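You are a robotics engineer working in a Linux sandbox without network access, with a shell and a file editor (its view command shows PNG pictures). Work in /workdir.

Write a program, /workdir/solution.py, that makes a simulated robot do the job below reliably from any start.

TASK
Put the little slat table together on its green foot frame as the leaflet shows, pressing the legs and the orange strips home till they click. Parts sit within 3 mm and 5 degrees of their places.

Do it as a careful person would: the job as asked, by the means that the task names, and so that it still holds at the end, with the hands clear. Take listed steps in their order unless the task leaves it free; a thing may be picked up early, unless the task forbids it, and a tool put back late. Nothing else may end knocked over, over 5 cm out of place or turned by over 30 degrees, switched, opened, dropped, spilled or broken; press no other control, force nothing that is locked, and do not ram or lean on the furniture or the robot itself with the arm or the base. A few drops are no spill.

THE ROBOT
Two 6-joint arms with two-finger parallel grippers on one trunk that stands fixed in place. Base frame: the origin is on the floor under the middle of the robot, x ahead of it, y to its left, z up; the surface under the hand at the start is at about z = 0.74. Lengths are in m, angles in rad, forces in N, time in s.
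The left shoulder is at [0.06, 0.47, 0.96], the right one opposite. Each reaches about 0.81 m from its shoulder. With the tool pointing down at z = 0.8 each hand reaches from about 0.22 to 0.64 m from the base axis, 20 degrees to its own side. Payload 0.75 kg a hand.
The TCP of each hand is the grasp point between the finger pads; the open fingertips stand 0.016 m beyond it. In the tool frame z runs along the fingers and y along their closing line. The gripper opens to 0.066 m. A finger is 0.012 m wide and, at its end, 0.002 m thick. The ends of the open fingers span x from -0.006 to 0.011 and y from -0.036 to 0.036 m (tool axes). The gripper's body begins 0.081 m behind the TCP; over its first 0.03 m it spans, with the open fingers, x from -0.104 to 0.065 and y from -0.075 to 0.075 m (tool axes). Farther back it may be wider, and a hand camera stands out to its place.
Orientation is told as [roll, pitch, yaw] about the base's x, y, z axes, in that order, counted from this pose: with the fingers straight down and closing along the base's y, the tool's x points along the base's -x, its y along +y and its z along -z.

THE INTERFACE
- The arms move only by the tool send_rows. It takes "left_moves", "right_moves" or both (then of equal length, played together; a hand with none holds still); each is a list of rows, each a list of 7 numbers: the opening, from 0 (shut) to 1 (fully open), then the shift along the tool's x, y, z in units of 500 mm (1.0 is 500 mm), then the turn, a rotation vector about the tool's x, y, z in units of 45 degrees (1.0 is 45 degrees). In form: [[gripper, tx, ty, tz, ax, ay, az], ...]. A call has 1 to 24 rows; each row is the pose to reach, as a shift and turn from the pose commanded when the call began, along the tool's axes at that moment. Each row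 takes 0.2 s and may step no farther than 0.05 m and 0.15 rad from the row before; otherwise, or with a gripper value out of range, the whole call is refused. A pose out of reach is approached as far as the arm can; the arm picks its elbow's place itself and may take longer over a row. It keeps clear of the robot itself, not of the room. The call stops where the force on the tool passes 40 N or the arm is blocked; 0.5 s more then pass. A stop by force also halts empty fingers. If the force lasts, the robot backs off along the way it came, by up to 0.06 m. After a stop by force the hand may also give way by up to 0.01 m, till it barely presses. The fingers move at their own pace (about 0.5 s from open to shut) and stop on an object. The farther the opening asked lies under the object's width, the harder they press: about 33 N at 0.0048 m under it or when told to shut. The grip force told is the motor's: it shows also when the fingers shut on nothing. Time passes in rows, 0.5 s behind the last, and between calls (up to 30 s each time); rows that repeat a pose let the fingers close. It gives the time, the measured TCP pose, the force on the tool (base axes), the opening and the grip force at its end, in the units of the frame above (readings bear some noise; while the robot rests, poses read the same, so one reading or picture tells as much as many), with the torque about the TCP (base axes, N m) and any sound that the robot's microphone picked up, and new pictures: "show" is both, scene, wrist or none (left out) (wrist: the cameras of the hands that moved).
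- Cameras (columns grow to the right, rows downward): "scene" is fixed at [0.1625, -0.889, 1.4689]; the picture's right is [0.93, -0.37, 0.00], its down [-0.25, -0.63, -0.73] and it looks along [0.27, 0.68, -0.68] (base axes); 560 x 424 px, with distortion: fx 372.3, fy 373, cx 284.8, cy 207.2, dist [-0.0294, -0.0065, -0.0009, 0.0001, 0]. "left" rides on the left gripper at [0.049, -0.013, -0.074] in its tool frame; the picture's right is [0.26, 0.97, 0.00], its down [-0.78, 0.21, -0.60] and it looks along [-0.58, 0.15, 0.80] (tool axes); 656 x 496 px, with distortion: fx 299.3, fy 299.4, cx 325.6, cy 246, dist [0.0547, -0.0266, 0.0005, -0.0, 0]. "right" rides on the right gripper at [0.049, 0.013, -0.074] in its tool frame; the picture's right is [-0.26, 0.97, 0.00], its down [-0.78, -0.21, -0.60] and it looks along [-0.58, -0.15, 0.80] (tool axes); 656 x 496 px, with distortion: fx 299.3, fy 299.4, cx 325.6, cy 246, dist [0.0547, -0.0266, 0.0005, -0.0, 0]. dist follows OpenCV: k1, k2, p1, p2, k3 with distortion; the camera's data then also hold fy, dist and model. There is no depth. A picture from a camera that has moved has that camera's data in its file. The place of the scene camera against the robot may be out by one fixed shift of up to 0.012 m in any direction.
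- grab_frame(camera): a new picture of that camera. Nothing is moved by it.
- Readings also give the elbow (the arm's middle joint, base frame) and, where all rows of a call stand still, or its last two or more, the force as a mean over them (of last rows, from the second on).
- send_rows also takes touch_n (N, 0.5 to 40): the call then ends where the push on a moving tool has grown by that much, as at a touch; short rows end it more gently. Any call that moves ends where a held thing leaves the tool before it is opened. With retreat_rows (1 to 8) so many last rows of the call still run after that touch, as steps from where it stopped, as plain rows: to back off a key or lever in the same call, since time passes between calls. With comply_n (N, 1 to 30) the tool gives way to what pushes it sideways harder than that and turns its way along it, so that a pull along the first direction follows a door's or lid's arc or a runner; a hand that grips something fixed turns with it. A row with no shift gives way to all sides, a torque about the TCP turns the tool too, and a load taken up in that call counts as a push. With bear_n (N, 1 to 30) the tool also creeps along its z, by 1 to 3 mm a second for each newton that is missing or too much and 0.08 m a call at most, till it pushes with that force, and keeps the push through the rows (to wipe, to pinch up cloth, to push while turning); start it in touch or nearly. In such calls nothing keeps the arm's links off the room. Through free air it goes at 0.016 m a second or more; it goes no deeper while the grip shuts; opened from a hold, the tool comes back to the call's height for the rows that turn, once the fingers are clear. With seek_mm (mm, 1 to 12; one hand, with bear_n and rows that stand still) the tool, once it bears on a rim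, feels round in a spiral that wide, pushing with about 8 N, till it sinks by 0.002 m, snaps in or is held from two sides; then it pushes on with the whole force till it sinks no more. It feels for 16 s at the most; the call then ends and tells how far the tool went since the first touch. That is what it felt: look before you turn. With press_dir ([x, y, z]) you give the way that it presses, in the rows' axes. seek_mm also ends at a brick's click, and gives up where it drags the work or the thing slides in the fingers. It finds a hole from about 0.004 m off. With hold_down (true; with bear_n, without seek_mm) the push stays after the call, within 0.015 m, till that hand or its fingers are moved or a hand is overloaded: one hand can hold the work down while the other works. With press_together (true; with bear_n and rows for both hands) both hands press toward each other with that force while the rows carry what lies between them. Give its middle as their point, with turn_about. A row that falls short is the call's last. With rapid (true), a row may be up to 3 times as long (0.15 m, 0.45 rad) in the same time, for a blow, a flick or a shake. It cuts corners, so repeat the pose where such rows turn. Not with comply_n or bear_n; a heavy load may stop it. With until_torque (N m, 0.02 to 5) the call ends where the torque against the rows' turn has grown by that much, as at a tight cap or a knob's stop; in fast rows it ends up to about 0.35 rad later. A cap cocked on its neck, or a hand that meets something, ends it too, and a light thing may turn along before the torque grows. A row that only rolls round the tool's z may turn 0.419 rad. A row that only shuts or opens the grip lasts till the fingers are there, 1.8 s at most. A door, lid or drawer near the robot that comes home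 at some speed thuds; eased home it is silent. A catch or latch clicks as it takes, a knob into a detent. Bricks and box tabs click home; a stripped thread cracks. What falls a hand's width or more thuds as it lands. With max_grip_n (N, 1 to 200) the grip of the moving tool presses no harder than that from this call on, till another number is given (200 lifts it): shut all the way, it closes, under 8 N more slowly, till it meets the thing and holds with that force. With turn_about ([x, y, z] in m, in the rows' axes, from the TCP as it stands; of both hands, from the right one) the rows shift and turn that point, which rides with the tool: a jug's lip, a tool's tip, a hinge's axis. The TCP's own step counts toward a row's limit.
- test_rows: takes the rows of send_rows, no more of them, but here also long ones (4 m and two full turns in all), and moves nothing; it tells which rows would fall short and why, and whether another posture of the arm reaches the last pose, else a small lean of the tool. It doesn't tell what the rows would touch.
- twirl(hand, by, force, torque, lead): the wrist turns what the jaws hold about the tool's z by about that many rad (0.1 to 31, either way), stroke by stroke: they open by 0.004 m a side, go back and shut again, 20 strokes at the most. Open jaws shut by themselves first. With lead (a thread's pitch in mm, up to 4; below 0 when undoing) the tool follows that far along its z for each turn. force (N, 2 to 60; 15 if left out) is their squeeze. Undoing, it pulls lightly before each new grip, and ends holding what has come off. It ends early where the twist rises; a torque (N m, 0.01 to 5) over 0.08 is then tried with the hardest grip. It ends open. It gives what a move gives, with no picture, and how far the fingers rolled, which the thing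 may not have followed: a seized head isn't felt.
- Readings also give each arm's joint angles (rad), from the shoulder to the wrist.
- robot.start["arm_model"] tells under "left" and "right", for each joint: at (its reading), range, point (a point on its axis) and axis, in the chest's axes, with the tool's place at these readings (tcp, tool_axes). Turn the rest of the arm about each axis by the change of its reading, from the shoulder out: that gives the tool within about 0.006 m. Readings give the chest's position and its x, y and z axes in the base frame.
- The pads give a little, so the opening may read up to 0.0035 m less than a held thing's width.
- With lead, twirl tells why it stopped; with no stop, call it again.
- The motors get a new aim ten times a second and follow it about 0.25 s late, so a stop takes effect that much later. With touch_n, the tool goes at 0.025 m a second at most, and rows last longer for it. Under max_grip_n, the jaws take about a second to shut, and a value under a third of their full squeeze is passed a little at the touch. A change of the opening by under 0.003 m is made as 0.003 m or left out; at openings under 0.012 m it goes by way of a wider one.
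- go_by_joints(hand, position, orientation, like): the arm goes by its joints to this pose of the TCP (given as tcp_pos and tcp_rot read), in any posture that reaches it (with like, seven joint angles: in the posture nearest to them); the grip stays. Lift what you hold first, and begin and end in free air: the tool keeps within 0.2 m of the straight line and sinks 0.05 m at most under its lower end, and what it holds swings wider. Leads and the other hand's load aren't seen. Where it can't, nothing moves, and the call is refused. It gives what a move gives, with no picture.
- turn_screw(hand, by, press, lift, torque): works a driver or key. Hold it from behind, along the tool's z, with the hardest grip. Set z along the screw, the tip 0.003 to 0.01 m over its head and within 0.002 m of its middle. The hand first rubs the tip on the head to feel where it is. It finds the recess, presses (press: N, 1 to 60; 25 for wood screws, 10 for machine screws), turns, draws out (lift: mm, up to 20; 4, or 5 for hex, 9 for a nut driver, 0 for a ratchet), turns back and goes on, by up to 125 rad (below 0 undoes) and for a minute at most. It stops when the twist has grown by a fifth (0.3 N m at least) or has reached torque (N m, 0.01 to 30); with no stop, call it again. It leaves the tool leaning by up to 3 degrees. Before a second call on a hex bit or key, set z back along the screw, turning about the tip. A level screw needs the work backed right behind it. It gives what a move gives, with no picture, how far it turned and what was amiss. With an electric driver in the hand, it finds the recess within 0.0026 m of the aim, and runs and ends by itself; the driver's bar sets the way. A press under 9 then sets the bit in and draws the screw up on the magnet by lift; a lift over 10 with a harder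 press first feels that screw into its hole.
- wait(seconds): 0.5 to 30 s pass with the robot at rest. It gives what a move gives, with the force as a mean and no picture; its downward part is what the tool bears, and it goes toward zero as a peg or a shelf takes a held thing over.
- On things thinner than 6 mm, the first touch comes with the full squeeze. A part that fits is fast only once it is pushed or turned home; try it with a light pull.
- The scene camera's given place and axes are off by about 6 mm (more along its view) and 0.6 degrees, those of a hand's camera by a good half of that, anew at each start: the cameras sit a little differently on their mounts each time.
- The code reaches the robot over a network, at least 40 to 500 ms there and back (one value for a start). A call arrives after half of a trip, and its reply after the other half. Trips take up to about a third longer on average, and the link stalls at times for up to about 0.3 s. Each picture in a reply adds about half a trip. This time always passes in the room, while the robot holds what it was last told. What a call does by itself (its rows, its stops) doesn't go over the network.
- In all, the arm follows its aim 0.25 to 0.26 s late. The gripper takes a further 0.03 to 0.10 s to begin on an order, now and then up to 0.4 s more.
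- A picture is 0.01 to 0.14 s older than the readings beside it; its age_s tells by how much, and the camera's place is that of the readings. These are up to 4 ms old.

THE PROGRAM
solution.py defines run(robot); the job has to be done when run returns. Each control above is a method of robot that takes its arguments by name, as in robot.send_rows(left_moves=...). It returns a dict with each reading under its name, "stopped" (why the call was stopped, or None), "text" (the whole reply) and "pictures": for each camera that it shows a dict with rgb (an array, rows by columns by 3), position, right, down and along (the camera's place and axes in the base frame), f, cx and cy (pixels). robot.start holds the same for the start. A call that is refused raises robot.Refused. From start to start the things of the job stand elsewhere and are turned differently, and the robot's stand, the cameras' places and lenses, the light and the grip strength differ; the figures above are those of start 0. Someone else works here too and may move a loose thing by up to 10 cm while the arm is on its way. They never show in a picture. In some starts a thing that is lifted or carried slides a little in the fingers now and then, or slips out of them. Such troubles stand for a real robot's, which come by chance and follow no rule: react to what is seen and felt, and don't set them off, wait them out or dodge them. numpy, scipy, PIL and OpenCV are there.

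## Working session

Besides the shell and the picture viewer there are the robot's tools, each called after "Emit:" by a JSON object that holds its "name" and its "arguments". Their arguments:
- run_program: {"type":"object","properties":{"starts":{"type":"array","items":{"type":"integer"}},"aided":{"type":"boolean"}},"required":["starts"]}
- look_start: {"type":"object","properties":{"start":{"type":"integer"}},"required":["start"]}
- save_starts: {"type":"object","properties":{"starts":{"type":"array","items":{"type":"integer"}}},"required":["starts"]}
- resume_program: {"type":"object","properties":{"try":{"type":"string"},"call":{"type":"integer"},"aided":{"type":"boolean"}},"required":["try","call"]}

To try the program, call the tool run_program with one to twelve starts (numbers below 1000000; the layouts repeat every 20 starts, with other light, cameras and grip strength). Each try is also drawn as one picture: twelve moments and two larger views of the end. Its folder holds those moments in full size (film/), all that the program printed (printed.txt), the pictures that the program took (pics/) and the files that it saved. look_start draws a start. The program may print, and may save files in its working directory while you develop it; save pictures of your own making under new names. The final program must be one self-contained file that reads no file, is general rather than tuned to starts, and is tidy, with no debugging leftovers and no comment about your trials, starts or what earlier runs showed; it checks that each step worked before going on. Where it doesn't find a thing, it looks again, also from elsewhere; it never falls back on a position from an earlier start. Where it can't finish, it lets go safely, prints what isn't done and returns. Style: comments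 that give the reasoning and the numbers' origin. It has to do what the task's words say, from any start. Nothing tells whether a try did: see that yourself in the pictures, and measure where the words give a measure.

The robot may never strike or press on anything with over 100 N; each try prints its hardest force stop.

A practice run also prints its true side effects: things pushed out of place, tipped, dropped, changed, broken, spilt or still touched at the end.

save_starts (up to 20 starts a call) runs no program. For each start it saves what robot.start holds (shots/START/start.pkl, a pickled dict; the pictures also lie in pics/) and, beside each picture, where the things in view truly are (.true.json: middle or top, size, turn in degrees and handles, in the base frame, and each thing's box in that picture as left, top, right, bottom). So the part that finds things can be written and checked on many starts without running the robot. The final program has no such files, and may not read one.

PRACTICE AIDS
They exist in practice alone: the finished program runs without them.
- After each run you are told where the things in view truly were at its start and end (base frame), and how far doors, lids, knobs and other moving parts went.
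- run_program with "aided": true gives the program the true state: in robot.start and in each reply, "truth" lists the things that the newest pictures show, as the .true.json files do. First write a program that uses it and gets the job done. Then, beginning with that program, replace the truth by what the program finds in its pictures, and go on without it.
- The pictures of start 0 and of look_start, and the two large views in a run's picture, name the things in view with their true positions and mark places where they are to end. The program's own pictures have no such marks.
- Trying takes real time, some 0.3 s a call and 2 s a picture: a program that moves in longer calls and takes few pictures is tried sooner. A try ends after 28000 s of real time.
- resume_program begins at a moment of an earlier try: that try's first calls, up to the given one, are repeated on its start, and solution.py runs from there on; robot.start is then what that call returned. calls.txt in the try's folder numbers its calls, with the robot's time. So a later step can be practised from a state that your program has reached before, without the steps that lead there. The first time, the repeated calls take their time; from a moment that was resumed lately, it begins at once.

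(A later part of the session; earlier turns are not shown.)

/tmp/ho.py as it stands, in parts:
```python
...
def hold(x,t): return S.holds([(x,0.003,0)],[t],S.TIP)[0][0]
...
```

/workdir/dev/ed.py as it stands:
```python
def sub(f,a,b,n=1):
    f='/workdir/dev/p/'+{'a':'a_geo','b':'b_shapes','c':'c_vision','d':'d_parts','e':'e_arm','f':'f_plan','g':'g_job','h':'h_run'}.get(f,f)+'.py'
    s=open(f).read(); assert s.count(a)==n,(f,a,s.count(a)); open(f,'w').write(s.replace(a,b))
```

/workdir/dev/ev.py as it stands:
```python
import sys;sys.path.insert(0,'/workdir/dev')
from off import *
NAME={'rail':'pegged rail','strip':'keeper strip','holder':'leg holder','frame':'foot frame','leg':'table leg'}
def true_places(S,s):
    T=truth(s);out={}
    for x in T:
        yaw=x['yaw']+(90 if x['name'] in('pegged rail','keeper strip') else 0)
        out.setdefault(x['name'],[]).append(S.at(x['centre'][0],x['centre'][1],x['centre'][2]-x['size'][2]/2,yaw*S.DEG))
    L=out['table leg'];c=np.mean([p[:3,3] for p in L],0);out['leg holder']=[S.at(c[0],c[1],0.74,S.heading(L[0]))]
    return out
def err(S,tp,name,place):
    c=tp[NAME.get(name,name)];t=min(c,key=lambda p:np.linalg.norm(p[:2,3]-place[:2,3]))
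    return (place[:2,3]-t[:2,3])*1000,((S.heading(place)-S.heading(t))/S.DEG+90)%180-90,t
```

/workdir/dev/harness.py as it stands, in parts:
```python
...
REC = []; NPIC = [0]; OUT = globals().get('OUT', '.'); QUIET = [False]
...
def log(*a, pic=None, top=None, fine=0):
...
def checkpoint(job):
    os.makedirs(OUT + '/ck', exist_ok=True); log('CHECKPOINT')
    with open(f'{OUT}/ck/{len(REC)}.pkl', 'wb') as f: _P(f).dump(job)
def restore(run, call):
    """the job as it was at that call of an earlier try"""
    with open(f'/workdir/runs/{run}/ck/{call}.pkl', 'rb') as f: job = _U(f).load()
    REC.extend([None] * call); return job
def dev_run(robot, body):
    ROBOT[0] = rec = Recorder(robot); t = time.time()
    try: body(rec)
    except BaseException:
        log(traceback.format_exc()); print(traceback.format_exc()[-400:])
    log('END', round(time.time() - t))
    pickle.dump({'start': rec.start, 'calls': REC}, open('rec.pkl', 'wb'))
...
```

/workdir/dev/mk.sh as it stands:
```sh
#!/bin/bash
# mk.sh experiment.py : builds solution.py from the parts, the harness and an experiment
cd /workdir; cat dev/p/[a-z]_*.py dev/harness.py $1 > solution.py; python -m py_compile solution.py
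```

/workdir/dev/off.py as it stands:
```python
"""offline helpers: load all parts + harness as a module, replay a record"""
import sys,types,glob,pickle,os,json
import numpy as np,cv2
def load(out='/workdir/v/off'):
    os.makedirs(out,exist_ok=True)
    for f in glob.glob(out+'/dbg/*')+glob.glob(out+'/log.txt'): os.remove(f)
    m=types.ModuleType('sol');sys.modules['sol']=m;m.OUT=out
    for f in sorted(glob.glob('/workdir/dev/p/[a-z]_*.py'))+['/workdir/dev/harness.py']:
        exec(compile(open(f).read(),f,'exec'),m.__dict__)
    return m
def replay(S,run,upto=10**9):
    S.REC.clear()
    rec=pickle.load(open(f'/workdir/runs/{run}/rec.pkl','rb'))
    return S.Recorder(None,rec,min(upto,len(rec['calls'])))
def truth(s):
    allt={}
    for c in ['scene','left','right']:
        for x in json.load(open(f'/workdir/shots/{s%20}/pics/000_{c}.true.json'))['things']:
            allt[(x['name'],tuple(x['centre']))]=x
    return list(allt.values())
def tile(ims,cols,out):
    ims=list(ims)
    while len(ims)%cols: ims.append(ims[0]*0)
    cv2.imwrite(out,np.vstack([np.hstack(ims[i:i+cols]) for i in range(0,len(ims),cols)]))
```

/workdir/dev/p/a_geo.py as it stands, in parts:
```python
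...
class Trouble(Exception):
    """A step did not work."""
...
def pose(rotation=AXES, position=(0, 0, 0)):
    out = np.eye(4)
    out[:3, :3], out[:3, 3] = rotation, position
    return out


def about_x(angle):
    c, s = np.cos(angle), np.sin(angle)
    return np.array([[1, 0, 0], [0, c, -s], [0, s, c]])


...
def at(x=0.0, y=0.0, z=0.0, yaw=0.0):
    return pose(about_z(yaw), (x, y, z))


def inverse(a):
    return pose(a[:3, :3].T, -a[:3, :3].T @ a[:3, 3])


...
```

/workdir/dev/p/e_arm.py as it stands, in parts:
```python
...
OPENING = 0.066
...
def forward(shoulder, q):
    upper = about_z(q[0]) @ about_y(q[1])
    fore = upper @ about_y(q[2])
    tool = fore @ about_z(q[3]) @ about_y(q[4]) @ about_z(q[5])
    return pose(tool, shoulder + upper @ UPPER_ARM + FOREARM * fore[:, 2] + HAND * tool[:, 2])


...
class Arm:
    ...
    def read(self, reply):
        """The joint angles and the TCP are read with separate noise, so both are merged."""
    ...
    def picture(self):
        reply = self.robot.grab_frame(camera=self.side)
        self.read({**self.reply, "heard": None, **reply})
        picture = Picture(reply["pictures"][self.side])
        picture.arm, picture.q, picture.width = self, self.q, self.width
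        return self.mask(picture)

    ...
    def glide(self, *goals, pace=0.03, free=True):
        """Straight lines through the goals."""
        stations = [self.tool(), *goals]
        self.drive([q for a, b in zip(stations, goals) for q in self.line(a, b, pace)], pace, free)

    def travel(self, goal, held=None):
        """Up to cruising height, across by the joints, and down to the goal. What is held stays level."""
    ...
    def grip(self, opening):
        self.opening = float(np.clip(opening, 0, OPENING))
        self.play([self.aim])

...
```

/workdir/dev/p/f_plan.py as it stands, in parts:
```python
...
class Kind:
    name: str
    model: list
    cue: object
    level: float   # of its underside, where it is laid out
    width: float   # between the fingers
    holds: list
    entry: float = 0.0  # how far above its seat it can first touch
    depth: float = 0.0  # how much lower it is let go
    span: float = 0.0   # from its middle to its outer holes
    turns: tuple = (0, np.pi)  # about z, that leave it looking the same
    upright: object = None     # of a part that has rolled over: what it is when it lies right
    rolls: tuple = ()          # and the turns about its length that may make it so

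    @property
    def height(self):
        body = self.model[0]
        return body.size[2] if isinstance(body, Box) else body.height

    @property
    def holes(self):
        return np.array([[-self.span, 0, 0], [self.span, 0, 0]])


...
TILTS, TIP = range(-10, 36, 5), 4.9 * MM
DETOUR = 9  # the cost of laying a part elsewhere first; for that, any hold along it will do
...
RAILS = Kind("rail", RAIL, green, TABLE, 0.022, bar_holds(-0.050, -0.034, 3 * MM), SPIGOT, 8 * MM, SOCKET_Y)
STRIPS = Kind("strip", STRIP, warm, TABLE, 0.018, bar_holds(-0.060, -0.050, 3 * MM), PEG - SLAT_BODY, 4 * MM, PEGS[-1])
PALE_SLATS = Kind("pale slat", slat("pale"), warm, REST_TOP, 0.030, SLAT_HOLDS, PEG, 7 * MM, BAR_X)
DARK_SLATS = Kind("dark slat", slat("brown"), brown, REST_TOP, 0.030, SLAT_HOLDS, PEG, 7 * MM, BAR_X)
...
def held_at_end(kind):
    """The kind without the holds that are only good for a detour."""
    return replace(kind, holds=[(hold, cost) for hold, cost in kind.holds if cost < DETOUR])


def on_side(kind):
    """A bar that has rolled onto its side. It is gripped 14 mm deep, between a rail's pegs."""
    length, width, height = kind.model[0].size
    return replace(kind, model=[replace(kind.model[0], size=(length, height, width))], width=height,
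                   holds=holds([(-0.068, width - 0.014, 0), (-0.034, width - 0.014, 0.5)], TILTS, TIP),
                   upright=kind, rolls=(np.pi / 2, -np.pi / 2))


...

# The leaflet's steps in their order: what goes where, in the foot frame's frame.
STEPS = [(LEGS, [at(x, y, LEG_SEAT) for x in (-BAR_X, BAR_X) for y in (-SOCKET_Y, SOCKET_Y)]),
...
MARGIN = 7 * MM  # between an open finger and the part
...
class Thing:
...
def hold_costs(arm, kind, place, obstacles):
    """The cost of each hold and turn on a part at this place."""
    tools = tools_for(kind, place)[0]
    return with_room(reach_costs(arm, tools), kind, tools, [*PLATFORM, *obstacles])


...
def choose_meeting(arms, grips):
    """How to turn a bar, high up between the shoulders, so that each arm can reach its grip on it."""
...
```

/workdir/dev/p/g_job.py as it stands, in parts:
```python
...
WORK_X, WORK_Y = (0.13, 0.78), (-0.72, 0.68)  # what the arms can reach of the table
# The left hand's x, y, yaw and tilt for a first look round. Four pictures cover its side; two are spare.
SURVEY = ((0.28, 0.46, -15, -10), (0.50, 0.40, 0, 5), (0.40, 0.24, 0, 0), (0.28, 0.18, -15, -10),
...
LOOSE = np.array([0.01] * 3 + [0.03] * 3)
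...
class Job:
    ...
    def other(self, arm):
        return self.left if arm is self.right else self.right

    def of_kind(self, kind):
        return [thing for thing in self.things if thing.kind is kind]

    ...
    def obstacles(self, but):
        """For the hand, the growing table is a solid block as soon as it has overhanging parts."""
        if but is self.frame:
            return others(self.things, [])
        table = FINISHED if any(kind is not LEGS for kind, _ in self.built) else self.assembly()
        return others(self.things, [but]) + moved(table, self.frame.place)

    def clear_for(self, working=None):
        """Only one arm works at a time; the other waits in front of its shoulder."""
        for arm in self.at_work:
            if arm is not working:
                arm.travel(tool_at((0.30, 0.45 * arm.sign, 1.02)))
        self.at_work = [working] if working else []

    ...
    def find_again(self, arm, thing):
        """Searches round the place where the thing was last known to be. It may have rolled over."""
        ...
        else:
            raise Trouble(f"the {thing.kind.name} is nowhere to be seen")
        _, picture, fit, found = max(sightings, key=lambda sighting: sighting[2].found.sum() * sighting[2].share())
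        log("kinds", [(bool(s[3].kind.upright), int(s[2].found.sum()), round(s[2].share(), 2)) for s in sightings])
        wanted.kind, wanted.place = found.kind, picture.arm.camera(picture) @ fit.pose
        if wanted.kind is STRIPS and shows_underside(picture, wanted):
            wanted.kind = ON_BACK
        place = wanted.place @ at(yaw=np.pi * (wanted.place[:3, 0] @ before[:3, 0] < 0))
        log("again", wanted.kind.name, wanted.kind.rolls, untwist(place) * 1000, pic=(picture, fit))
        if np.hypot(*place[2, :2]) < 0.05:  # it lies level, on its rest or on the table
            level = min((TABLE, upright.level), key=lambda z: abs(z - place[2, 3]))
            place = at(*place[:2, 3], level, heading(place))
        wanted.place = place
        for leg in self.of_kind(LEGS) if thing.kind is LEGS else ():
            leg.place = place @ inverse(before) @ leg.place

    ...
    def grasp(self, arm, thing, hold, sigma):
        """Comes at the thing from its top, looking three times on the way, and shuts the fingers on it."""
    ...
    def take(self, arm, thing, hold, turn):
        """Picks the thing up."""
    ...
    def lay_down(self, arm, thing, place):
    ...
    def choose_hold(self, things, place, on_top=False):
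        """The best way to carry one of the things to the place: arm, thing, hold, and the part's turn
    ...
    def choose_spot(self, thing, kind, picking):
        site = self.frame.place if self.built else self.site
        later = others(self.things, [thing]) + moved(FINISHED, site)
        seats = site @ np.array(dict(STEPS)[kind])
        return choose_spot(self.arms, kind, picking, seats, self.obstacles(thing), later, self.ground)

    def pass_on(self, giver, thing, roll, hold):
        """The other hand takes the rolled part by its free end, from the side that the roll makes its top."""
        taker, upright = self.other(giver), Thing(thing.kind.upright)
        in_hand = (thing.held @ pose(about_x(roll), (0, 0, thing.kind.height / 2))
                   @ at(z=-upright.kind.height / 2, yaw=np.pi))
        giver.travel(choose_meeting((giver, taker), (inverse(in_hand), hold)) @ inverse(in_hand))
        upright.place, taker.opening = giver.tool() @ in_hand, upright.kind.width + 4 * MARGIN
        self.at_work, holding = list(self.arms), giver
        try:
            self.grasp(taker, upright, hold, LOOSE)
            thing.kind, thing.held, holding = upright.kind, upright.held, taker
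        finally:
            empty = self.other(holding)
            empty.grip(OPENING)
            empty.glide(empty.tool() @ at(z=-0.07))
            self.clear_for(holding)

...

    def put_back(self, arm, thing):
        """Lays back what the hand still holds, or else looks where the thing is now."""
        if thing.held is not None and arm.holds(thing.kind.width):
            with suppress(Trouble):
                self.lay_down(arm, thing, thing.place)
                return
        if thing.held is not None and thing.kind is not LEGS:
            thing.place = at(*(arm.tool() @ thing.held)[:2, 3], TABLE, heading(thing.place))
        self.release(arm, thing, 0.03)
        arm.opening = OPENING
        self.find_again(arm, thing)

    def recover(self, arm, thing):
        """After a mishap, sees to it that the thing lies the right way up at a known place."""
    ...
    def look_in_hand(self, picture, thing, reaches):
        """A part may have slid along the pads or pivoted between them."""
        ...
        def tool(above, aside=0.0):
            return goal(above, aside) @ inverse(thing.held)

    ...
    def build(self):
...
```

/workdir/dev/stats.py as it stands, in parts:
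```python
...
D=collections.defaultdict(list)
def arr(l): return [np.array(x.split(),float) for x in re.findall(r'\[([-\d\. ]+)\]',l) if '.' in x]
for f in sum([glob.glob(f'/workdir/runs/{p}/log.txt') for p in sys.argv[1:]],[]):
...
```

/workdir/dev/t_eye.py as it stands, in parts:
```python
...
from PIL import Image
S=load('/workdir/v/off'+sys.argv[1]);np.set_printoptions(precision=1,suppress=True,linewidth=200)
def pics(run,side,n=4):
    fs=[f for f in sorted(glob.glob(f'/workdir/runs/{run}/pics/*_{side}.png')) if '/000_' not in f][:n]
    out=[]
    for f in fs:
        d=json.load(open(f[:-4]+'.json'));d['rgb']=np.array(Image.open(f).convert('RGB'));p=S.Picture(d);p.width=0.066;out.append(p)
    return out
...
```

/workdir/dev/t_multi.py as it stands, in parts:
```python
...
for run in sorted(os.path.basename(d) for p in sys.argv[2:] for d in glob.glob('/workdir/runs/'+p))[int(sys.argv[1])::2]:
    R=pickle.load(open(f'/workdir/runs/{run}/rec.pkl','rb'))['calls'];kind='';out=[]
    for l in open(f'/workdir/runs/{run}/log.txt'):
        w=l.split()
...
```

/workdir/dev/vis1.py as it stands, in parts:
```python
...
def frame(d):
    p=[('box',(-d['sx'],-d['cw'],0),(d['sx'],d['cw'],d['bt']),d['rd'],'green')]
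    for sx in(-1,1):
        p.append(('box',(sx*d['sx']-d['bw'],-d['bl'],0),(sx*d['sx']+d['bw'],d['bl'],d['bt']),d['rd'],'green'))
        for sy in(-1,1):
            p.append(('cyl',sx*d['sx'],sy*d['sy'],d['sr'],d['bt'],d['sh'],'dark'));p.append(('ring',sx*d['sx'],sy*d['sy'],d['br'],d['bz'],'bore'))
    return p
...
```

```bash
cd /workdir; cat > dev/t_again.py <<'E'
import sys,time,re;sys.path.insert(0,'/workdir/dev')
from ev import *
S=load('/workdir/v/off'+sys.argv[1]);np.set_printoptions(precision=1,suppress=True)
runs=sorted(os.path.basename(d) for p in sys.argv[2:] for d in glob.glob('/workdir/runs/'+p))
cases=[]
for run in runs:
    L=open(f'/workdir/runs/{run}/log.txt').read().split('\n');ck=None
    for i,l in enumerate(L):
        w=l.split()
        if len(w)>1 and w[1]=='CHECKPOINT': ck=int(w[0][1:])
        if len(w)>2 and w[1]=='again' and w[2] not in('foot','leg'): cases.append((run,ck,int(w[0][1:])-1,l[l.index('again')+6:l.index('[')].split(' (')[0].strip(),np.array(re.findall(r'\[([-\d\. ]+)\]',l)[0].split(),float)[:2]/1000))
cases=[c for c in cases if c[0]!='024_start416' or c[3]=='rail' or c[2]<330]
cases.append(('024_start412',323,363,'pale slat',np.array([.383,.324])))
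for run,ck,call,name,xy in cases[int(sys.argv[1])::2]:
    S.REC.clear();job=S.restore(run,ck);R=pickle.load(open(f'/workdir/runs/{run}/rec.pkl','rb'))['calls']
    r=R[call][2];side=list(r['pictures'])[0];arm=getattr(job,side)
    class Rb:
        def grab_frame(self,camera): return r
    arm.robot=Rb();pic=arm.picture();job.view=lambda *a:[pic]
    th=min((t for t in job.things if t.kind.name==name),key=lambda t:np.linalg.norm(t.place[:2,3]-xy))
    out=[]
    S.log=lambda *a,**k: out.append(' '.join(map(str,a))) if a[0] in('kinds','again','face') or (a[0]=='search' and 0) else None
    try: job.find_again(arm,th)
    except S.Trouble as e: out.append(str(e))
    print(run[-3:],call,' | '.join(out),flush=True)
E
(OMP_NUM_THREADS=1 python dev/t_again.py 0 '020_*' '022_*' '024_*' > /tmp/e0 2>&1 & OMP_NUM_THREADS=1 python dev/t_again.py 1 '020_*' '022_*' '024_*' > /tmp/e1 2>&1; wait); cat /tmp/e0 /tmp/e1 | cut -c1-220
```

```text
303 553 kinds [(False, 89, np.float64(0.83)), (True, 65, np.float64(0.72))] | face -0.97351074 0.0 | again strip () [483.6  63.7 716.3 -12.8 -10.3 131.1]
309 366 kinds [(False, 71, np.float64(0.46))] | again pale slat () [ 316.3  173.5  724.2   36.5   25.3 3139.5]
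311 239 the rail is nowhere to be seen
309 413 the pale slat is nowhere to be seen
320 230 the rail is nowhere to be seen
412 341 the pale slat is nowhere to be seen
416 324 the dark slat is nowhere to be seen
305 303 the dark slat is nowhere to be seen
309 534 kinds [(False, 94, np.float64(0.79)), (True, 76, np.float64(0.72))] | face -0.49283504 0.0 | again strip () [ 501.4   62.1  729.     3.6   40.2 3048.7]
316 53 kinds [(True, 53, np.float64(0.68))] | again rail (1.5707963267948966, -1.5707963267948966) [ 260.8 -544.6  737.8    1.7    2.8 -828.7]
317 204 the rail is nowhere to be seen
320 284 the rail is nowhere to be seen
416 53 kinds [(True, 54, np.float64(0.68))] | again rail (1.5707963267948966, -1.5707963267948966) [ 273.5 -539.7  737.4   -0.1   -1.6 -822.4]
412 363 the pale slat is nowhere to be seen
```

```bash
cd /workdir; sed -i "s/    arm.robot=Rb();/    arm.reply=R[call-1][2];arm.robot=Rb();/" dev/t_again.py; (OMP_NUM_THREADS=1 python dev/t_again.py 0 '020_*' '022_*' '024_*' > /tmp/e0 2>&1 & OMP_NUM_THREADS=1 python dev/t_again.py 1 '020_*' '022_*' '024_*' > /tmp/e1 2>&1; wait); cat /tmp/e0 /tmp/e1 | sed 's/np.float64//g' | cut -c1-220
```

```text
303 553 kinds [(False, 163, (0.95))] | face 0.15425682 0.0 | again strip () [ 313.1 -179.9  738.3   16.6  -13.9  -13. ]
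309 366 kinds [(False, 163, (0.94)), (True, 98, (0.72))] | again pale slat () [  306.1   296.9   754.2    -8.5   -37.  -3100.4]
311 239 kinds [(False, 176, (0.9))] | again rail () [ 361.3 -281.1  739.6   -6.2  -17.9 2828.1]
309 413 kinds [(False, 144, (0.95)), (True, 61, (0.65))] | again pale slat () [ 327.5  453.5  752.8    7.2   -3.7 3117.5]
320 230 kinds [(False, 242, (0.84)), (True, 70, (0.7))] | again rail () [ 447.6 -519.4  740.4   -3.8   -4.   265.2]
412 341 kinds [(False, 139, (0.95)), (True, 60, (0.65))] | again pale slat () [ 384.7  324.2  753.3   20.1    4.1 3029.5]
416 324 kinds [(False, 99, (0.76))] | again dark slat () [ 360.6  324.9  751.8    6.7   -2.8 2957.7]
305 303 kinds [(False, 101, (0.73))] | again dark slat () [408.3 377.1 752.3   2.6   6.3  10. ]
309 534 kinds [(False, 165, (0.93)), (True, 120, (0.78))] | face -0.88887215 0.0 | again strip () [ 279.4 -148.1  739.6  -21.7  -33.5 3010.3]
316 53 kinds [(False, 244, (0.86)), (True, 70, (0.7))] | again rail () [ 371.1 -210.   739.9    2.9   -3.5   -4. ]
317 204 kinds [(False, 246, (0.97)), (True, 69, (0.69))] | again rail () [ 291.4 -204.   740.6   -7.7   -4.2 2945.5]
320 284 kinds [(False, 248, (0.86)), (True, 70, (0.7))] | again rail () [ 385.3 -306.9  741.1    0.2  -11.8 2800.8]
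416 53 kinds [(False, 247, (0.98)), (True, 70, (0.7))] | again rail () [ 367.3 -193.6  740.7    3.2   -2.  -167.1]
412 363 kinds [(True, 117, (0.76))] | again pale slat (1.5707963267948966, -1.5707963267948966) [  369.4   332.1   749.8   -10.2    -6.3 -3094.3]
```

```bash
cd /workdir; cat > dev/xc.py <<'E'
def body(robot):
    job=restore('024_start412',323);REC.extend([None]*35);job.site=job.frame.place
    for arm in job.arms: arm.robot=robot
    arm=job.left;arm.read(robot.start);arm.aim,arm.aim_known=forward(arm.shoulder,arm.q),False
    th=min(job.of_kind(PALE_SLATS),key=lambda t:np.linalg.norm(t.place[:2,3]-[.383,.324]))
    job.recover(arm,th)
    job.build();job.clear_for()
def run(robot): dev_run(robot, body)
E
bash dev/mk.sh dev/xc.py; sed -n 356,360p runs/024_start412/calls.txt
```

```text
356 613.8 s send_rows
357 615.7 s send_rows
358 618.1 s send_rows
359 619.5 s send_rows
360 620.9 s send_rows
```

Emit:
{"name": "resume_program", "arguments": {"try": "024_start412", "call": 358, "aided": true}}

```text
start 412: the program ran to its end; ended at 668 s after 24 calls; force stops 0; side effects: none; picture: runs/025_start412/film.png
truly, at the start (base frame, m): foot frame middle [0.492, 0.028, 0.757], turned -63.0 degrees; pegged rail middle [0.358, -0.154, 0.754], turned -90.0 degrees; pegged rail middle [0.371, -0.259, 0.754], turned -87.0 degrees; dark slat middle [0.401, 0.417, 0.756], turned -7.0 degrees; pale slat middle [0.407, 0.467, 0.756], turned -7.0 degrees; pale slat middle [0.394, 0.367, 0.756], turned -7.0 degrees; pale slat middle [0.388, 0.318, 0.756], turned -7.0 degrees; pale slat middle [0.376, 0.219, 0.756], turned -7.0 degrees; dark slat middle [0.382, 0.268, 0.756], turned -7.0 degrees; table leg middle [0.559, -0.2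, 0.797], turned -97.0 degrees; table leg middle [0.553, -0.25, 0.797], turned -97.0 degrees; table leg middle [0.547, -0.299, 0.797], turned -97.0 degrees; table leg middle [0.541, -0.349, 0.797], turned -97.0 degrees; keeper strip middle [0.335, -0.199, 0.746], turned -88.0 degrees; keeper strip middle [0.428, -0.406, 0.746], turned -20.0 degrees; leg holder middle [0.55, -0.274, 0.753], turned -97.0 degrees
truly, at the end (base frame, m): foot frame middle [0.399, 0.015, 0.757], turned -31.0 degrees; pegged rail middle [0.481, -0.033, 0.856], turned -31.0 degrees; pegged rail middle [0.318, 0.064, 0.856], turned -31.0 degrees; dark slat middle [0.356, -0.059, 0.861], turned -31.0 degrees; pale slat middle [0.373, -0.029, 0.861], turned -31.0 degrees; pale slat middle [0.395, 0.367, 0.756], turned -7.0 degrees; pale slat middle [0.373, 0.326, 0.767], turned 2.0 degrees; pale slat middle [0.376, 0.218, 0.756], turned -7.0 degrees; dark slat middle [0.443, 0.088, 0.861], turned -31.0 degrees; table leg middle [0.515, 0.025, 0.803], turned -35.0 degrees; table leg middle [0.352, 0.122, 0.803], turned -16.0 degrees; keeper strip middle [0.335, -0.199, 0.746], turned -88.0 degrees; keeper strip middle [0.428, -0.406, 0.746], turned -20.0 degrees; slat rest middle [0.391, 0.343, 0.746], turned -97.0 degrees; leg holder middle [0.548, -0.275, 0.753], turned -96.0 degrees
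Setting a pale slat right: the pale slat cannot be brought within reach.
Setting a pale slat right: the pale slat cannot be brought within reach.
Setting a pale slat right: the pale slat cannot be brought within reach.
Setting a pale slat right: the pale slat cannot be brought within reach.
(most recent call last):
  File "solution.py", line 1849, in dev_run
    try: body(rec)
         ~~~~^^^^^
  File "solution.py", line 1870, in body
    job.recover(arm,th)
    ~~~~~~~~~~~^^^^^^^^
  File "solution.py", line 1546, in recover
    raise Trouble(f"a {thing.kind.name} has rolled over and could not be set right")
<run_path>.Trouble: a pale slat has rolled over and could not be set right
```

```bash
cd /workdir/dev; python - <<'E'
from ed import sub
sub('f','''    rolls: tuple = ()          # and the turns about its length that may make it so
''','')
s=open('p/f_plan.py').read()
a=s.index('def on_side(');b=s.index("# The leaflet's steps")
s=s[:a]+'''def on_side(kind, x):
    """A bar that has rolled onto its side, to be gripped 14 mm deep at x."""
    length, width, height = kind.model[0].size
    return replace(kind, model=[replace(kind.model[0], size=(length, height, width))], width=height, span=0,
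                   holds=holds([(x, width - 0.014, 0)], TILTS, TIP), upright=kind)


# A rail is gripped between two pegs, which now stand out sideways. A slat is alike on both faces,
# and a rail cannot rest on its pegs, so only a strip can lie on its back.
ON_SIDE = {kind: on_side(kind, -0.034 if kind is RAILS else -0.060) for kind in (RAILS, STRIPS, PALE_SLATS, DARK_SLATS)}
ON_BACK = replace(held_at_end(STRIPS), upright=STRIPS)

'''+s[b:]
open('p/f_plan.py','w').write(s)
s=open('p/g_job.py').read()
a=s.index('    def pass_on(');b=s.index("    def put_back(")
s=s[:a]+'''    def pass_on(self, giver, thing, roll, kind, hold):
        """The other hand takes the bar by its free end, coming from a side that lies `roll` further
        round it. To that hand, the bar is of the given kind."""
        taker, offered = self.other(giver), Thing(kind)
        in_hand = thing.held @ pose(about_x(roll), (0, 0, thing.kind.height / 2)) @ at(z=-kind.height / 2, yaw=np.pi)
        giver.travel(choose_meeting((giver, taker), (inverse(in_hand), hold)) @ inverse(in_hand))
        offered.place, taker.opening = giver.tool() @ in_hand, kind.width + 4 * MARGIN
        self.at_work, holding = list(self.arms), giver
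        try:
            self.grasp(taker, offered, hold, LOOSE)
            thing.kind, thing.held, holding = kind, offered.held, taker
        finally:
            empty = self.other(holding)
            empty.grip(OPENING)
            empty.glide(empty.tool() @ at(z=-0.07))
            self.clear_for(holding)

    def set_right(self, thing):
        """A hand cannot lean far enough to turn a bar over on the table. So the bar is passed to the
        other hand, which holds it on its side, and is taken back by its top."""
        kind, way = thing.kind.upright, self.choose_hold([thing], thing.place)
        if way is None:
            raise Trouble(f"the {kind.name} has rolled out of reach")
        arm, _, first_hold, turn, _ = way
        at_end = np.array([[cost if cost < DETOUR else np.inf] for _, cost in kind.holds])
        spot = self.choose_spot(thing, kind, [at_end + (0 if each is arm else np.inf) for each in self.arms])
        costs = at_end + hold_costs(arm, kind, spot, self.obstacles(thing))
        last_hold, turn_there = np.unravel_index(costs.argmin(), costs.shape)
        self.take(arm, thing, first_hold, turn)
        self.look_in_hand(arm.picture(), thing, (4, 12, 32))
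        untilted = min(ON_SIDE[kind].holds, key=lambda hold: hold[1])[0]
        self.pass_on(arm, thing, np.pi / 2 if thing.kind is ON_BACK else np.pi, ON_SIDE[kind], untilted)
        for roll in (np.pi / 2, -np.pi / 2):
            with suppress(WrongFace):
                self.pass_on(self.other(arm), thing, roll, kind, kind.holds[last_hold][0])
                thing.place = spot @ at(yaw=kind.turns[turn_there])
                return self.lay_down(arm, thing, thing.place)
        raise Trouble(f"the {kind.name}'s top is not to be made out")

'''+s[b:]
open('p/g_job.py','w').write(s)
sub('g','log("again", wanted.kind.name, wanted.kind.rolls,','log("again", wanted.kind.name, "(back)" if wanted.kind is ON_BACK else "(side)" if wanted.kind.upright else "",')
E
cd ..; bash dev/mk.sh dev/xc.py
```

```text
(no output)
```

Emit:
{"name": "resume_program", "arguments": {"try": "024_start412", "call": 358, "aided": true}}

```text
start 412: the program ran to its end; ended at 985 s after 226 calls; force stops 0; side effects: none; picture: runs/026_start412/film.png
truly, at the start (base frame, m): foot frame middle [0.492, 0.028, 0.757], turned -63.0 degrees; pegged rail middle [0.358, -0.154, 0.754], turned -90.0 degrees; pegged rail middle [0.371, -0.259, 0.754], turned -87.0 degrees; dark slat middle [0.401, 0.417, 0.756], turned -7.0 degrees; pale slat middle [0.407, 0.467, 0.756], turned -7.0 degrees; pale slat middle [0.394, 0.367, 0.756], turned -7.0 degrees; pale slat middle [0.388, 0.318, 0.756], turned -7.0 degrees; pale slat middle [0.376, 0.219, 0.756], turned -7.0 degrees; dark slat middle [0.382, 0.268, 0.756], turned -7.0 degrees; table leg middle [0.559, -0.2, 0.797], turned -97.0 degrees; table leg middle [0.553, -0.25, 0.797], turned -97.0 degrees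; table leg middle [0.547, -0.299, 0.797], turned -97.0 degrees; table leg middle [0.541, -0.349, 0.797], turned -97.0 degrees; keeper strip middle [0.335, -0.199, 0.746], turned -88.0 degrees; keeper strip middle [0.428, -0.406, 0.746], turned -20.0 degrees; leg holder middle [0.55, -0.274, 0.753], turned -97.0 degrees
truly, at the end (base frame, m): foot frame middle [0.399, 0.015, 0.757], turned -31.0 degrees; pegged rail middle [0.48, -0.033, 0.856], turned -30.0 degrees; pegged rail middle [0.317, 0.063, 0.856], turned -30.0 degrees; dark slat middle [0.356, -0.059, 0.861], turned -31.0 degrees; pale slat middle [0.373, -0.03, 0.861], turned -31.0 degrees; pale slat middle [0.407, 0.029, 0.861], turned -31.0 degrees; pale slat middle [0.389, 0.0, 0.861], turned -31.0 degrees; pale slat middle [0.425, 0.059, 0.861], turned -30.0 degrees; dark slat middle [0.442, 0.089, 0.861], turned -30.0 degrees; table leg middle [0.515, 0.025, 0.803], turned -35.0 degrees; table leg middle [0.352, 0.122, 0.803], turned -16.0 degrees; keeper strip middle [0.317, 0.063, 0.871], turned -30.0 degrees; keeper strip middle [0.48, -0.033, 0.871], turned -31.0 degrees; slat rest middle [0.391, 0.343, 0.746], turned -97.0 degrees; leg holder middle [0.548, -0.275, 0.753], turned -96.0 degrees
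```

```bash
cd /workdir && ls runs | tail -8 && wc -l dev/p/* && cat dev/head.txt && cat dev/final.py && cat dev/mk.sh
```

```text
023_start415
023_start416
023_start418
024_start412
024_start415
024_start416
025_start412
026_start412
   95 dev/p/a_geo.py
  147 dev/p/b_shapes.py
  260 dev/p/c_vision.py
   38 dev/p/d_parts.py
  358 dev/p/e_arm.py
  273 dev/p/f_plan.py
  602 dev/p/g_job.py
   12 dev/p/h_run.py
 1785 total
"""Puts the slat table together on its green foot frame, in the leaflet's order: four legs pressed into
the sockets, two rails on the legs, six slats on the rails' pegs (the dark ones outermost), and two
orange strips pressed onto the pegs.

The parts fit to about a millimetre, while the arms' readings are off by degrees and their joints stick.
So everything rests on the hands' cameras:

1. Each arm looks at the foot frame in several postures, which shows how its readings are off. The
   same pictures, laid onto the table's plane, show where the loose parts lie.
2. The foot frame is moved to where both arms can reach all its seats.
3. Part by part: look, grip, carry, then measure the part and its seat in one picture, lower it, and
   look again whether it has gone in. Legs and strips are pressed till their snap is heard; rails and
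   slats are checked by sight once they are let go.

A part that slips or has been moved is searched for and taken again.
"""

# builds the final file: the parts without their log and checkpoint lines
import glob,re,sys
src=open('/workdir/dev/head.txt').read()+''.join(open(f).read() for f in sorted(glob.glob('/workdir/dev/p/[a-z]_*.py')))
src=''.join(l for l in src.splitlines(True) if not re.match(r'\s*(log|checkpoint)\(',l))
open(sys.argv[1] if len(sys.argv)>1 else '/workdir/solution.py','w').write(src);compile(src,'s','exec')
#!/bin/bash
# mk.sh experiment.py : builds solution.py from the parts, the harness and an experiment
cd /workdir; cat dev/p/[a-z]_*.py dev/harness.py $1 > solution.py; python -m py_compile solution.py
```

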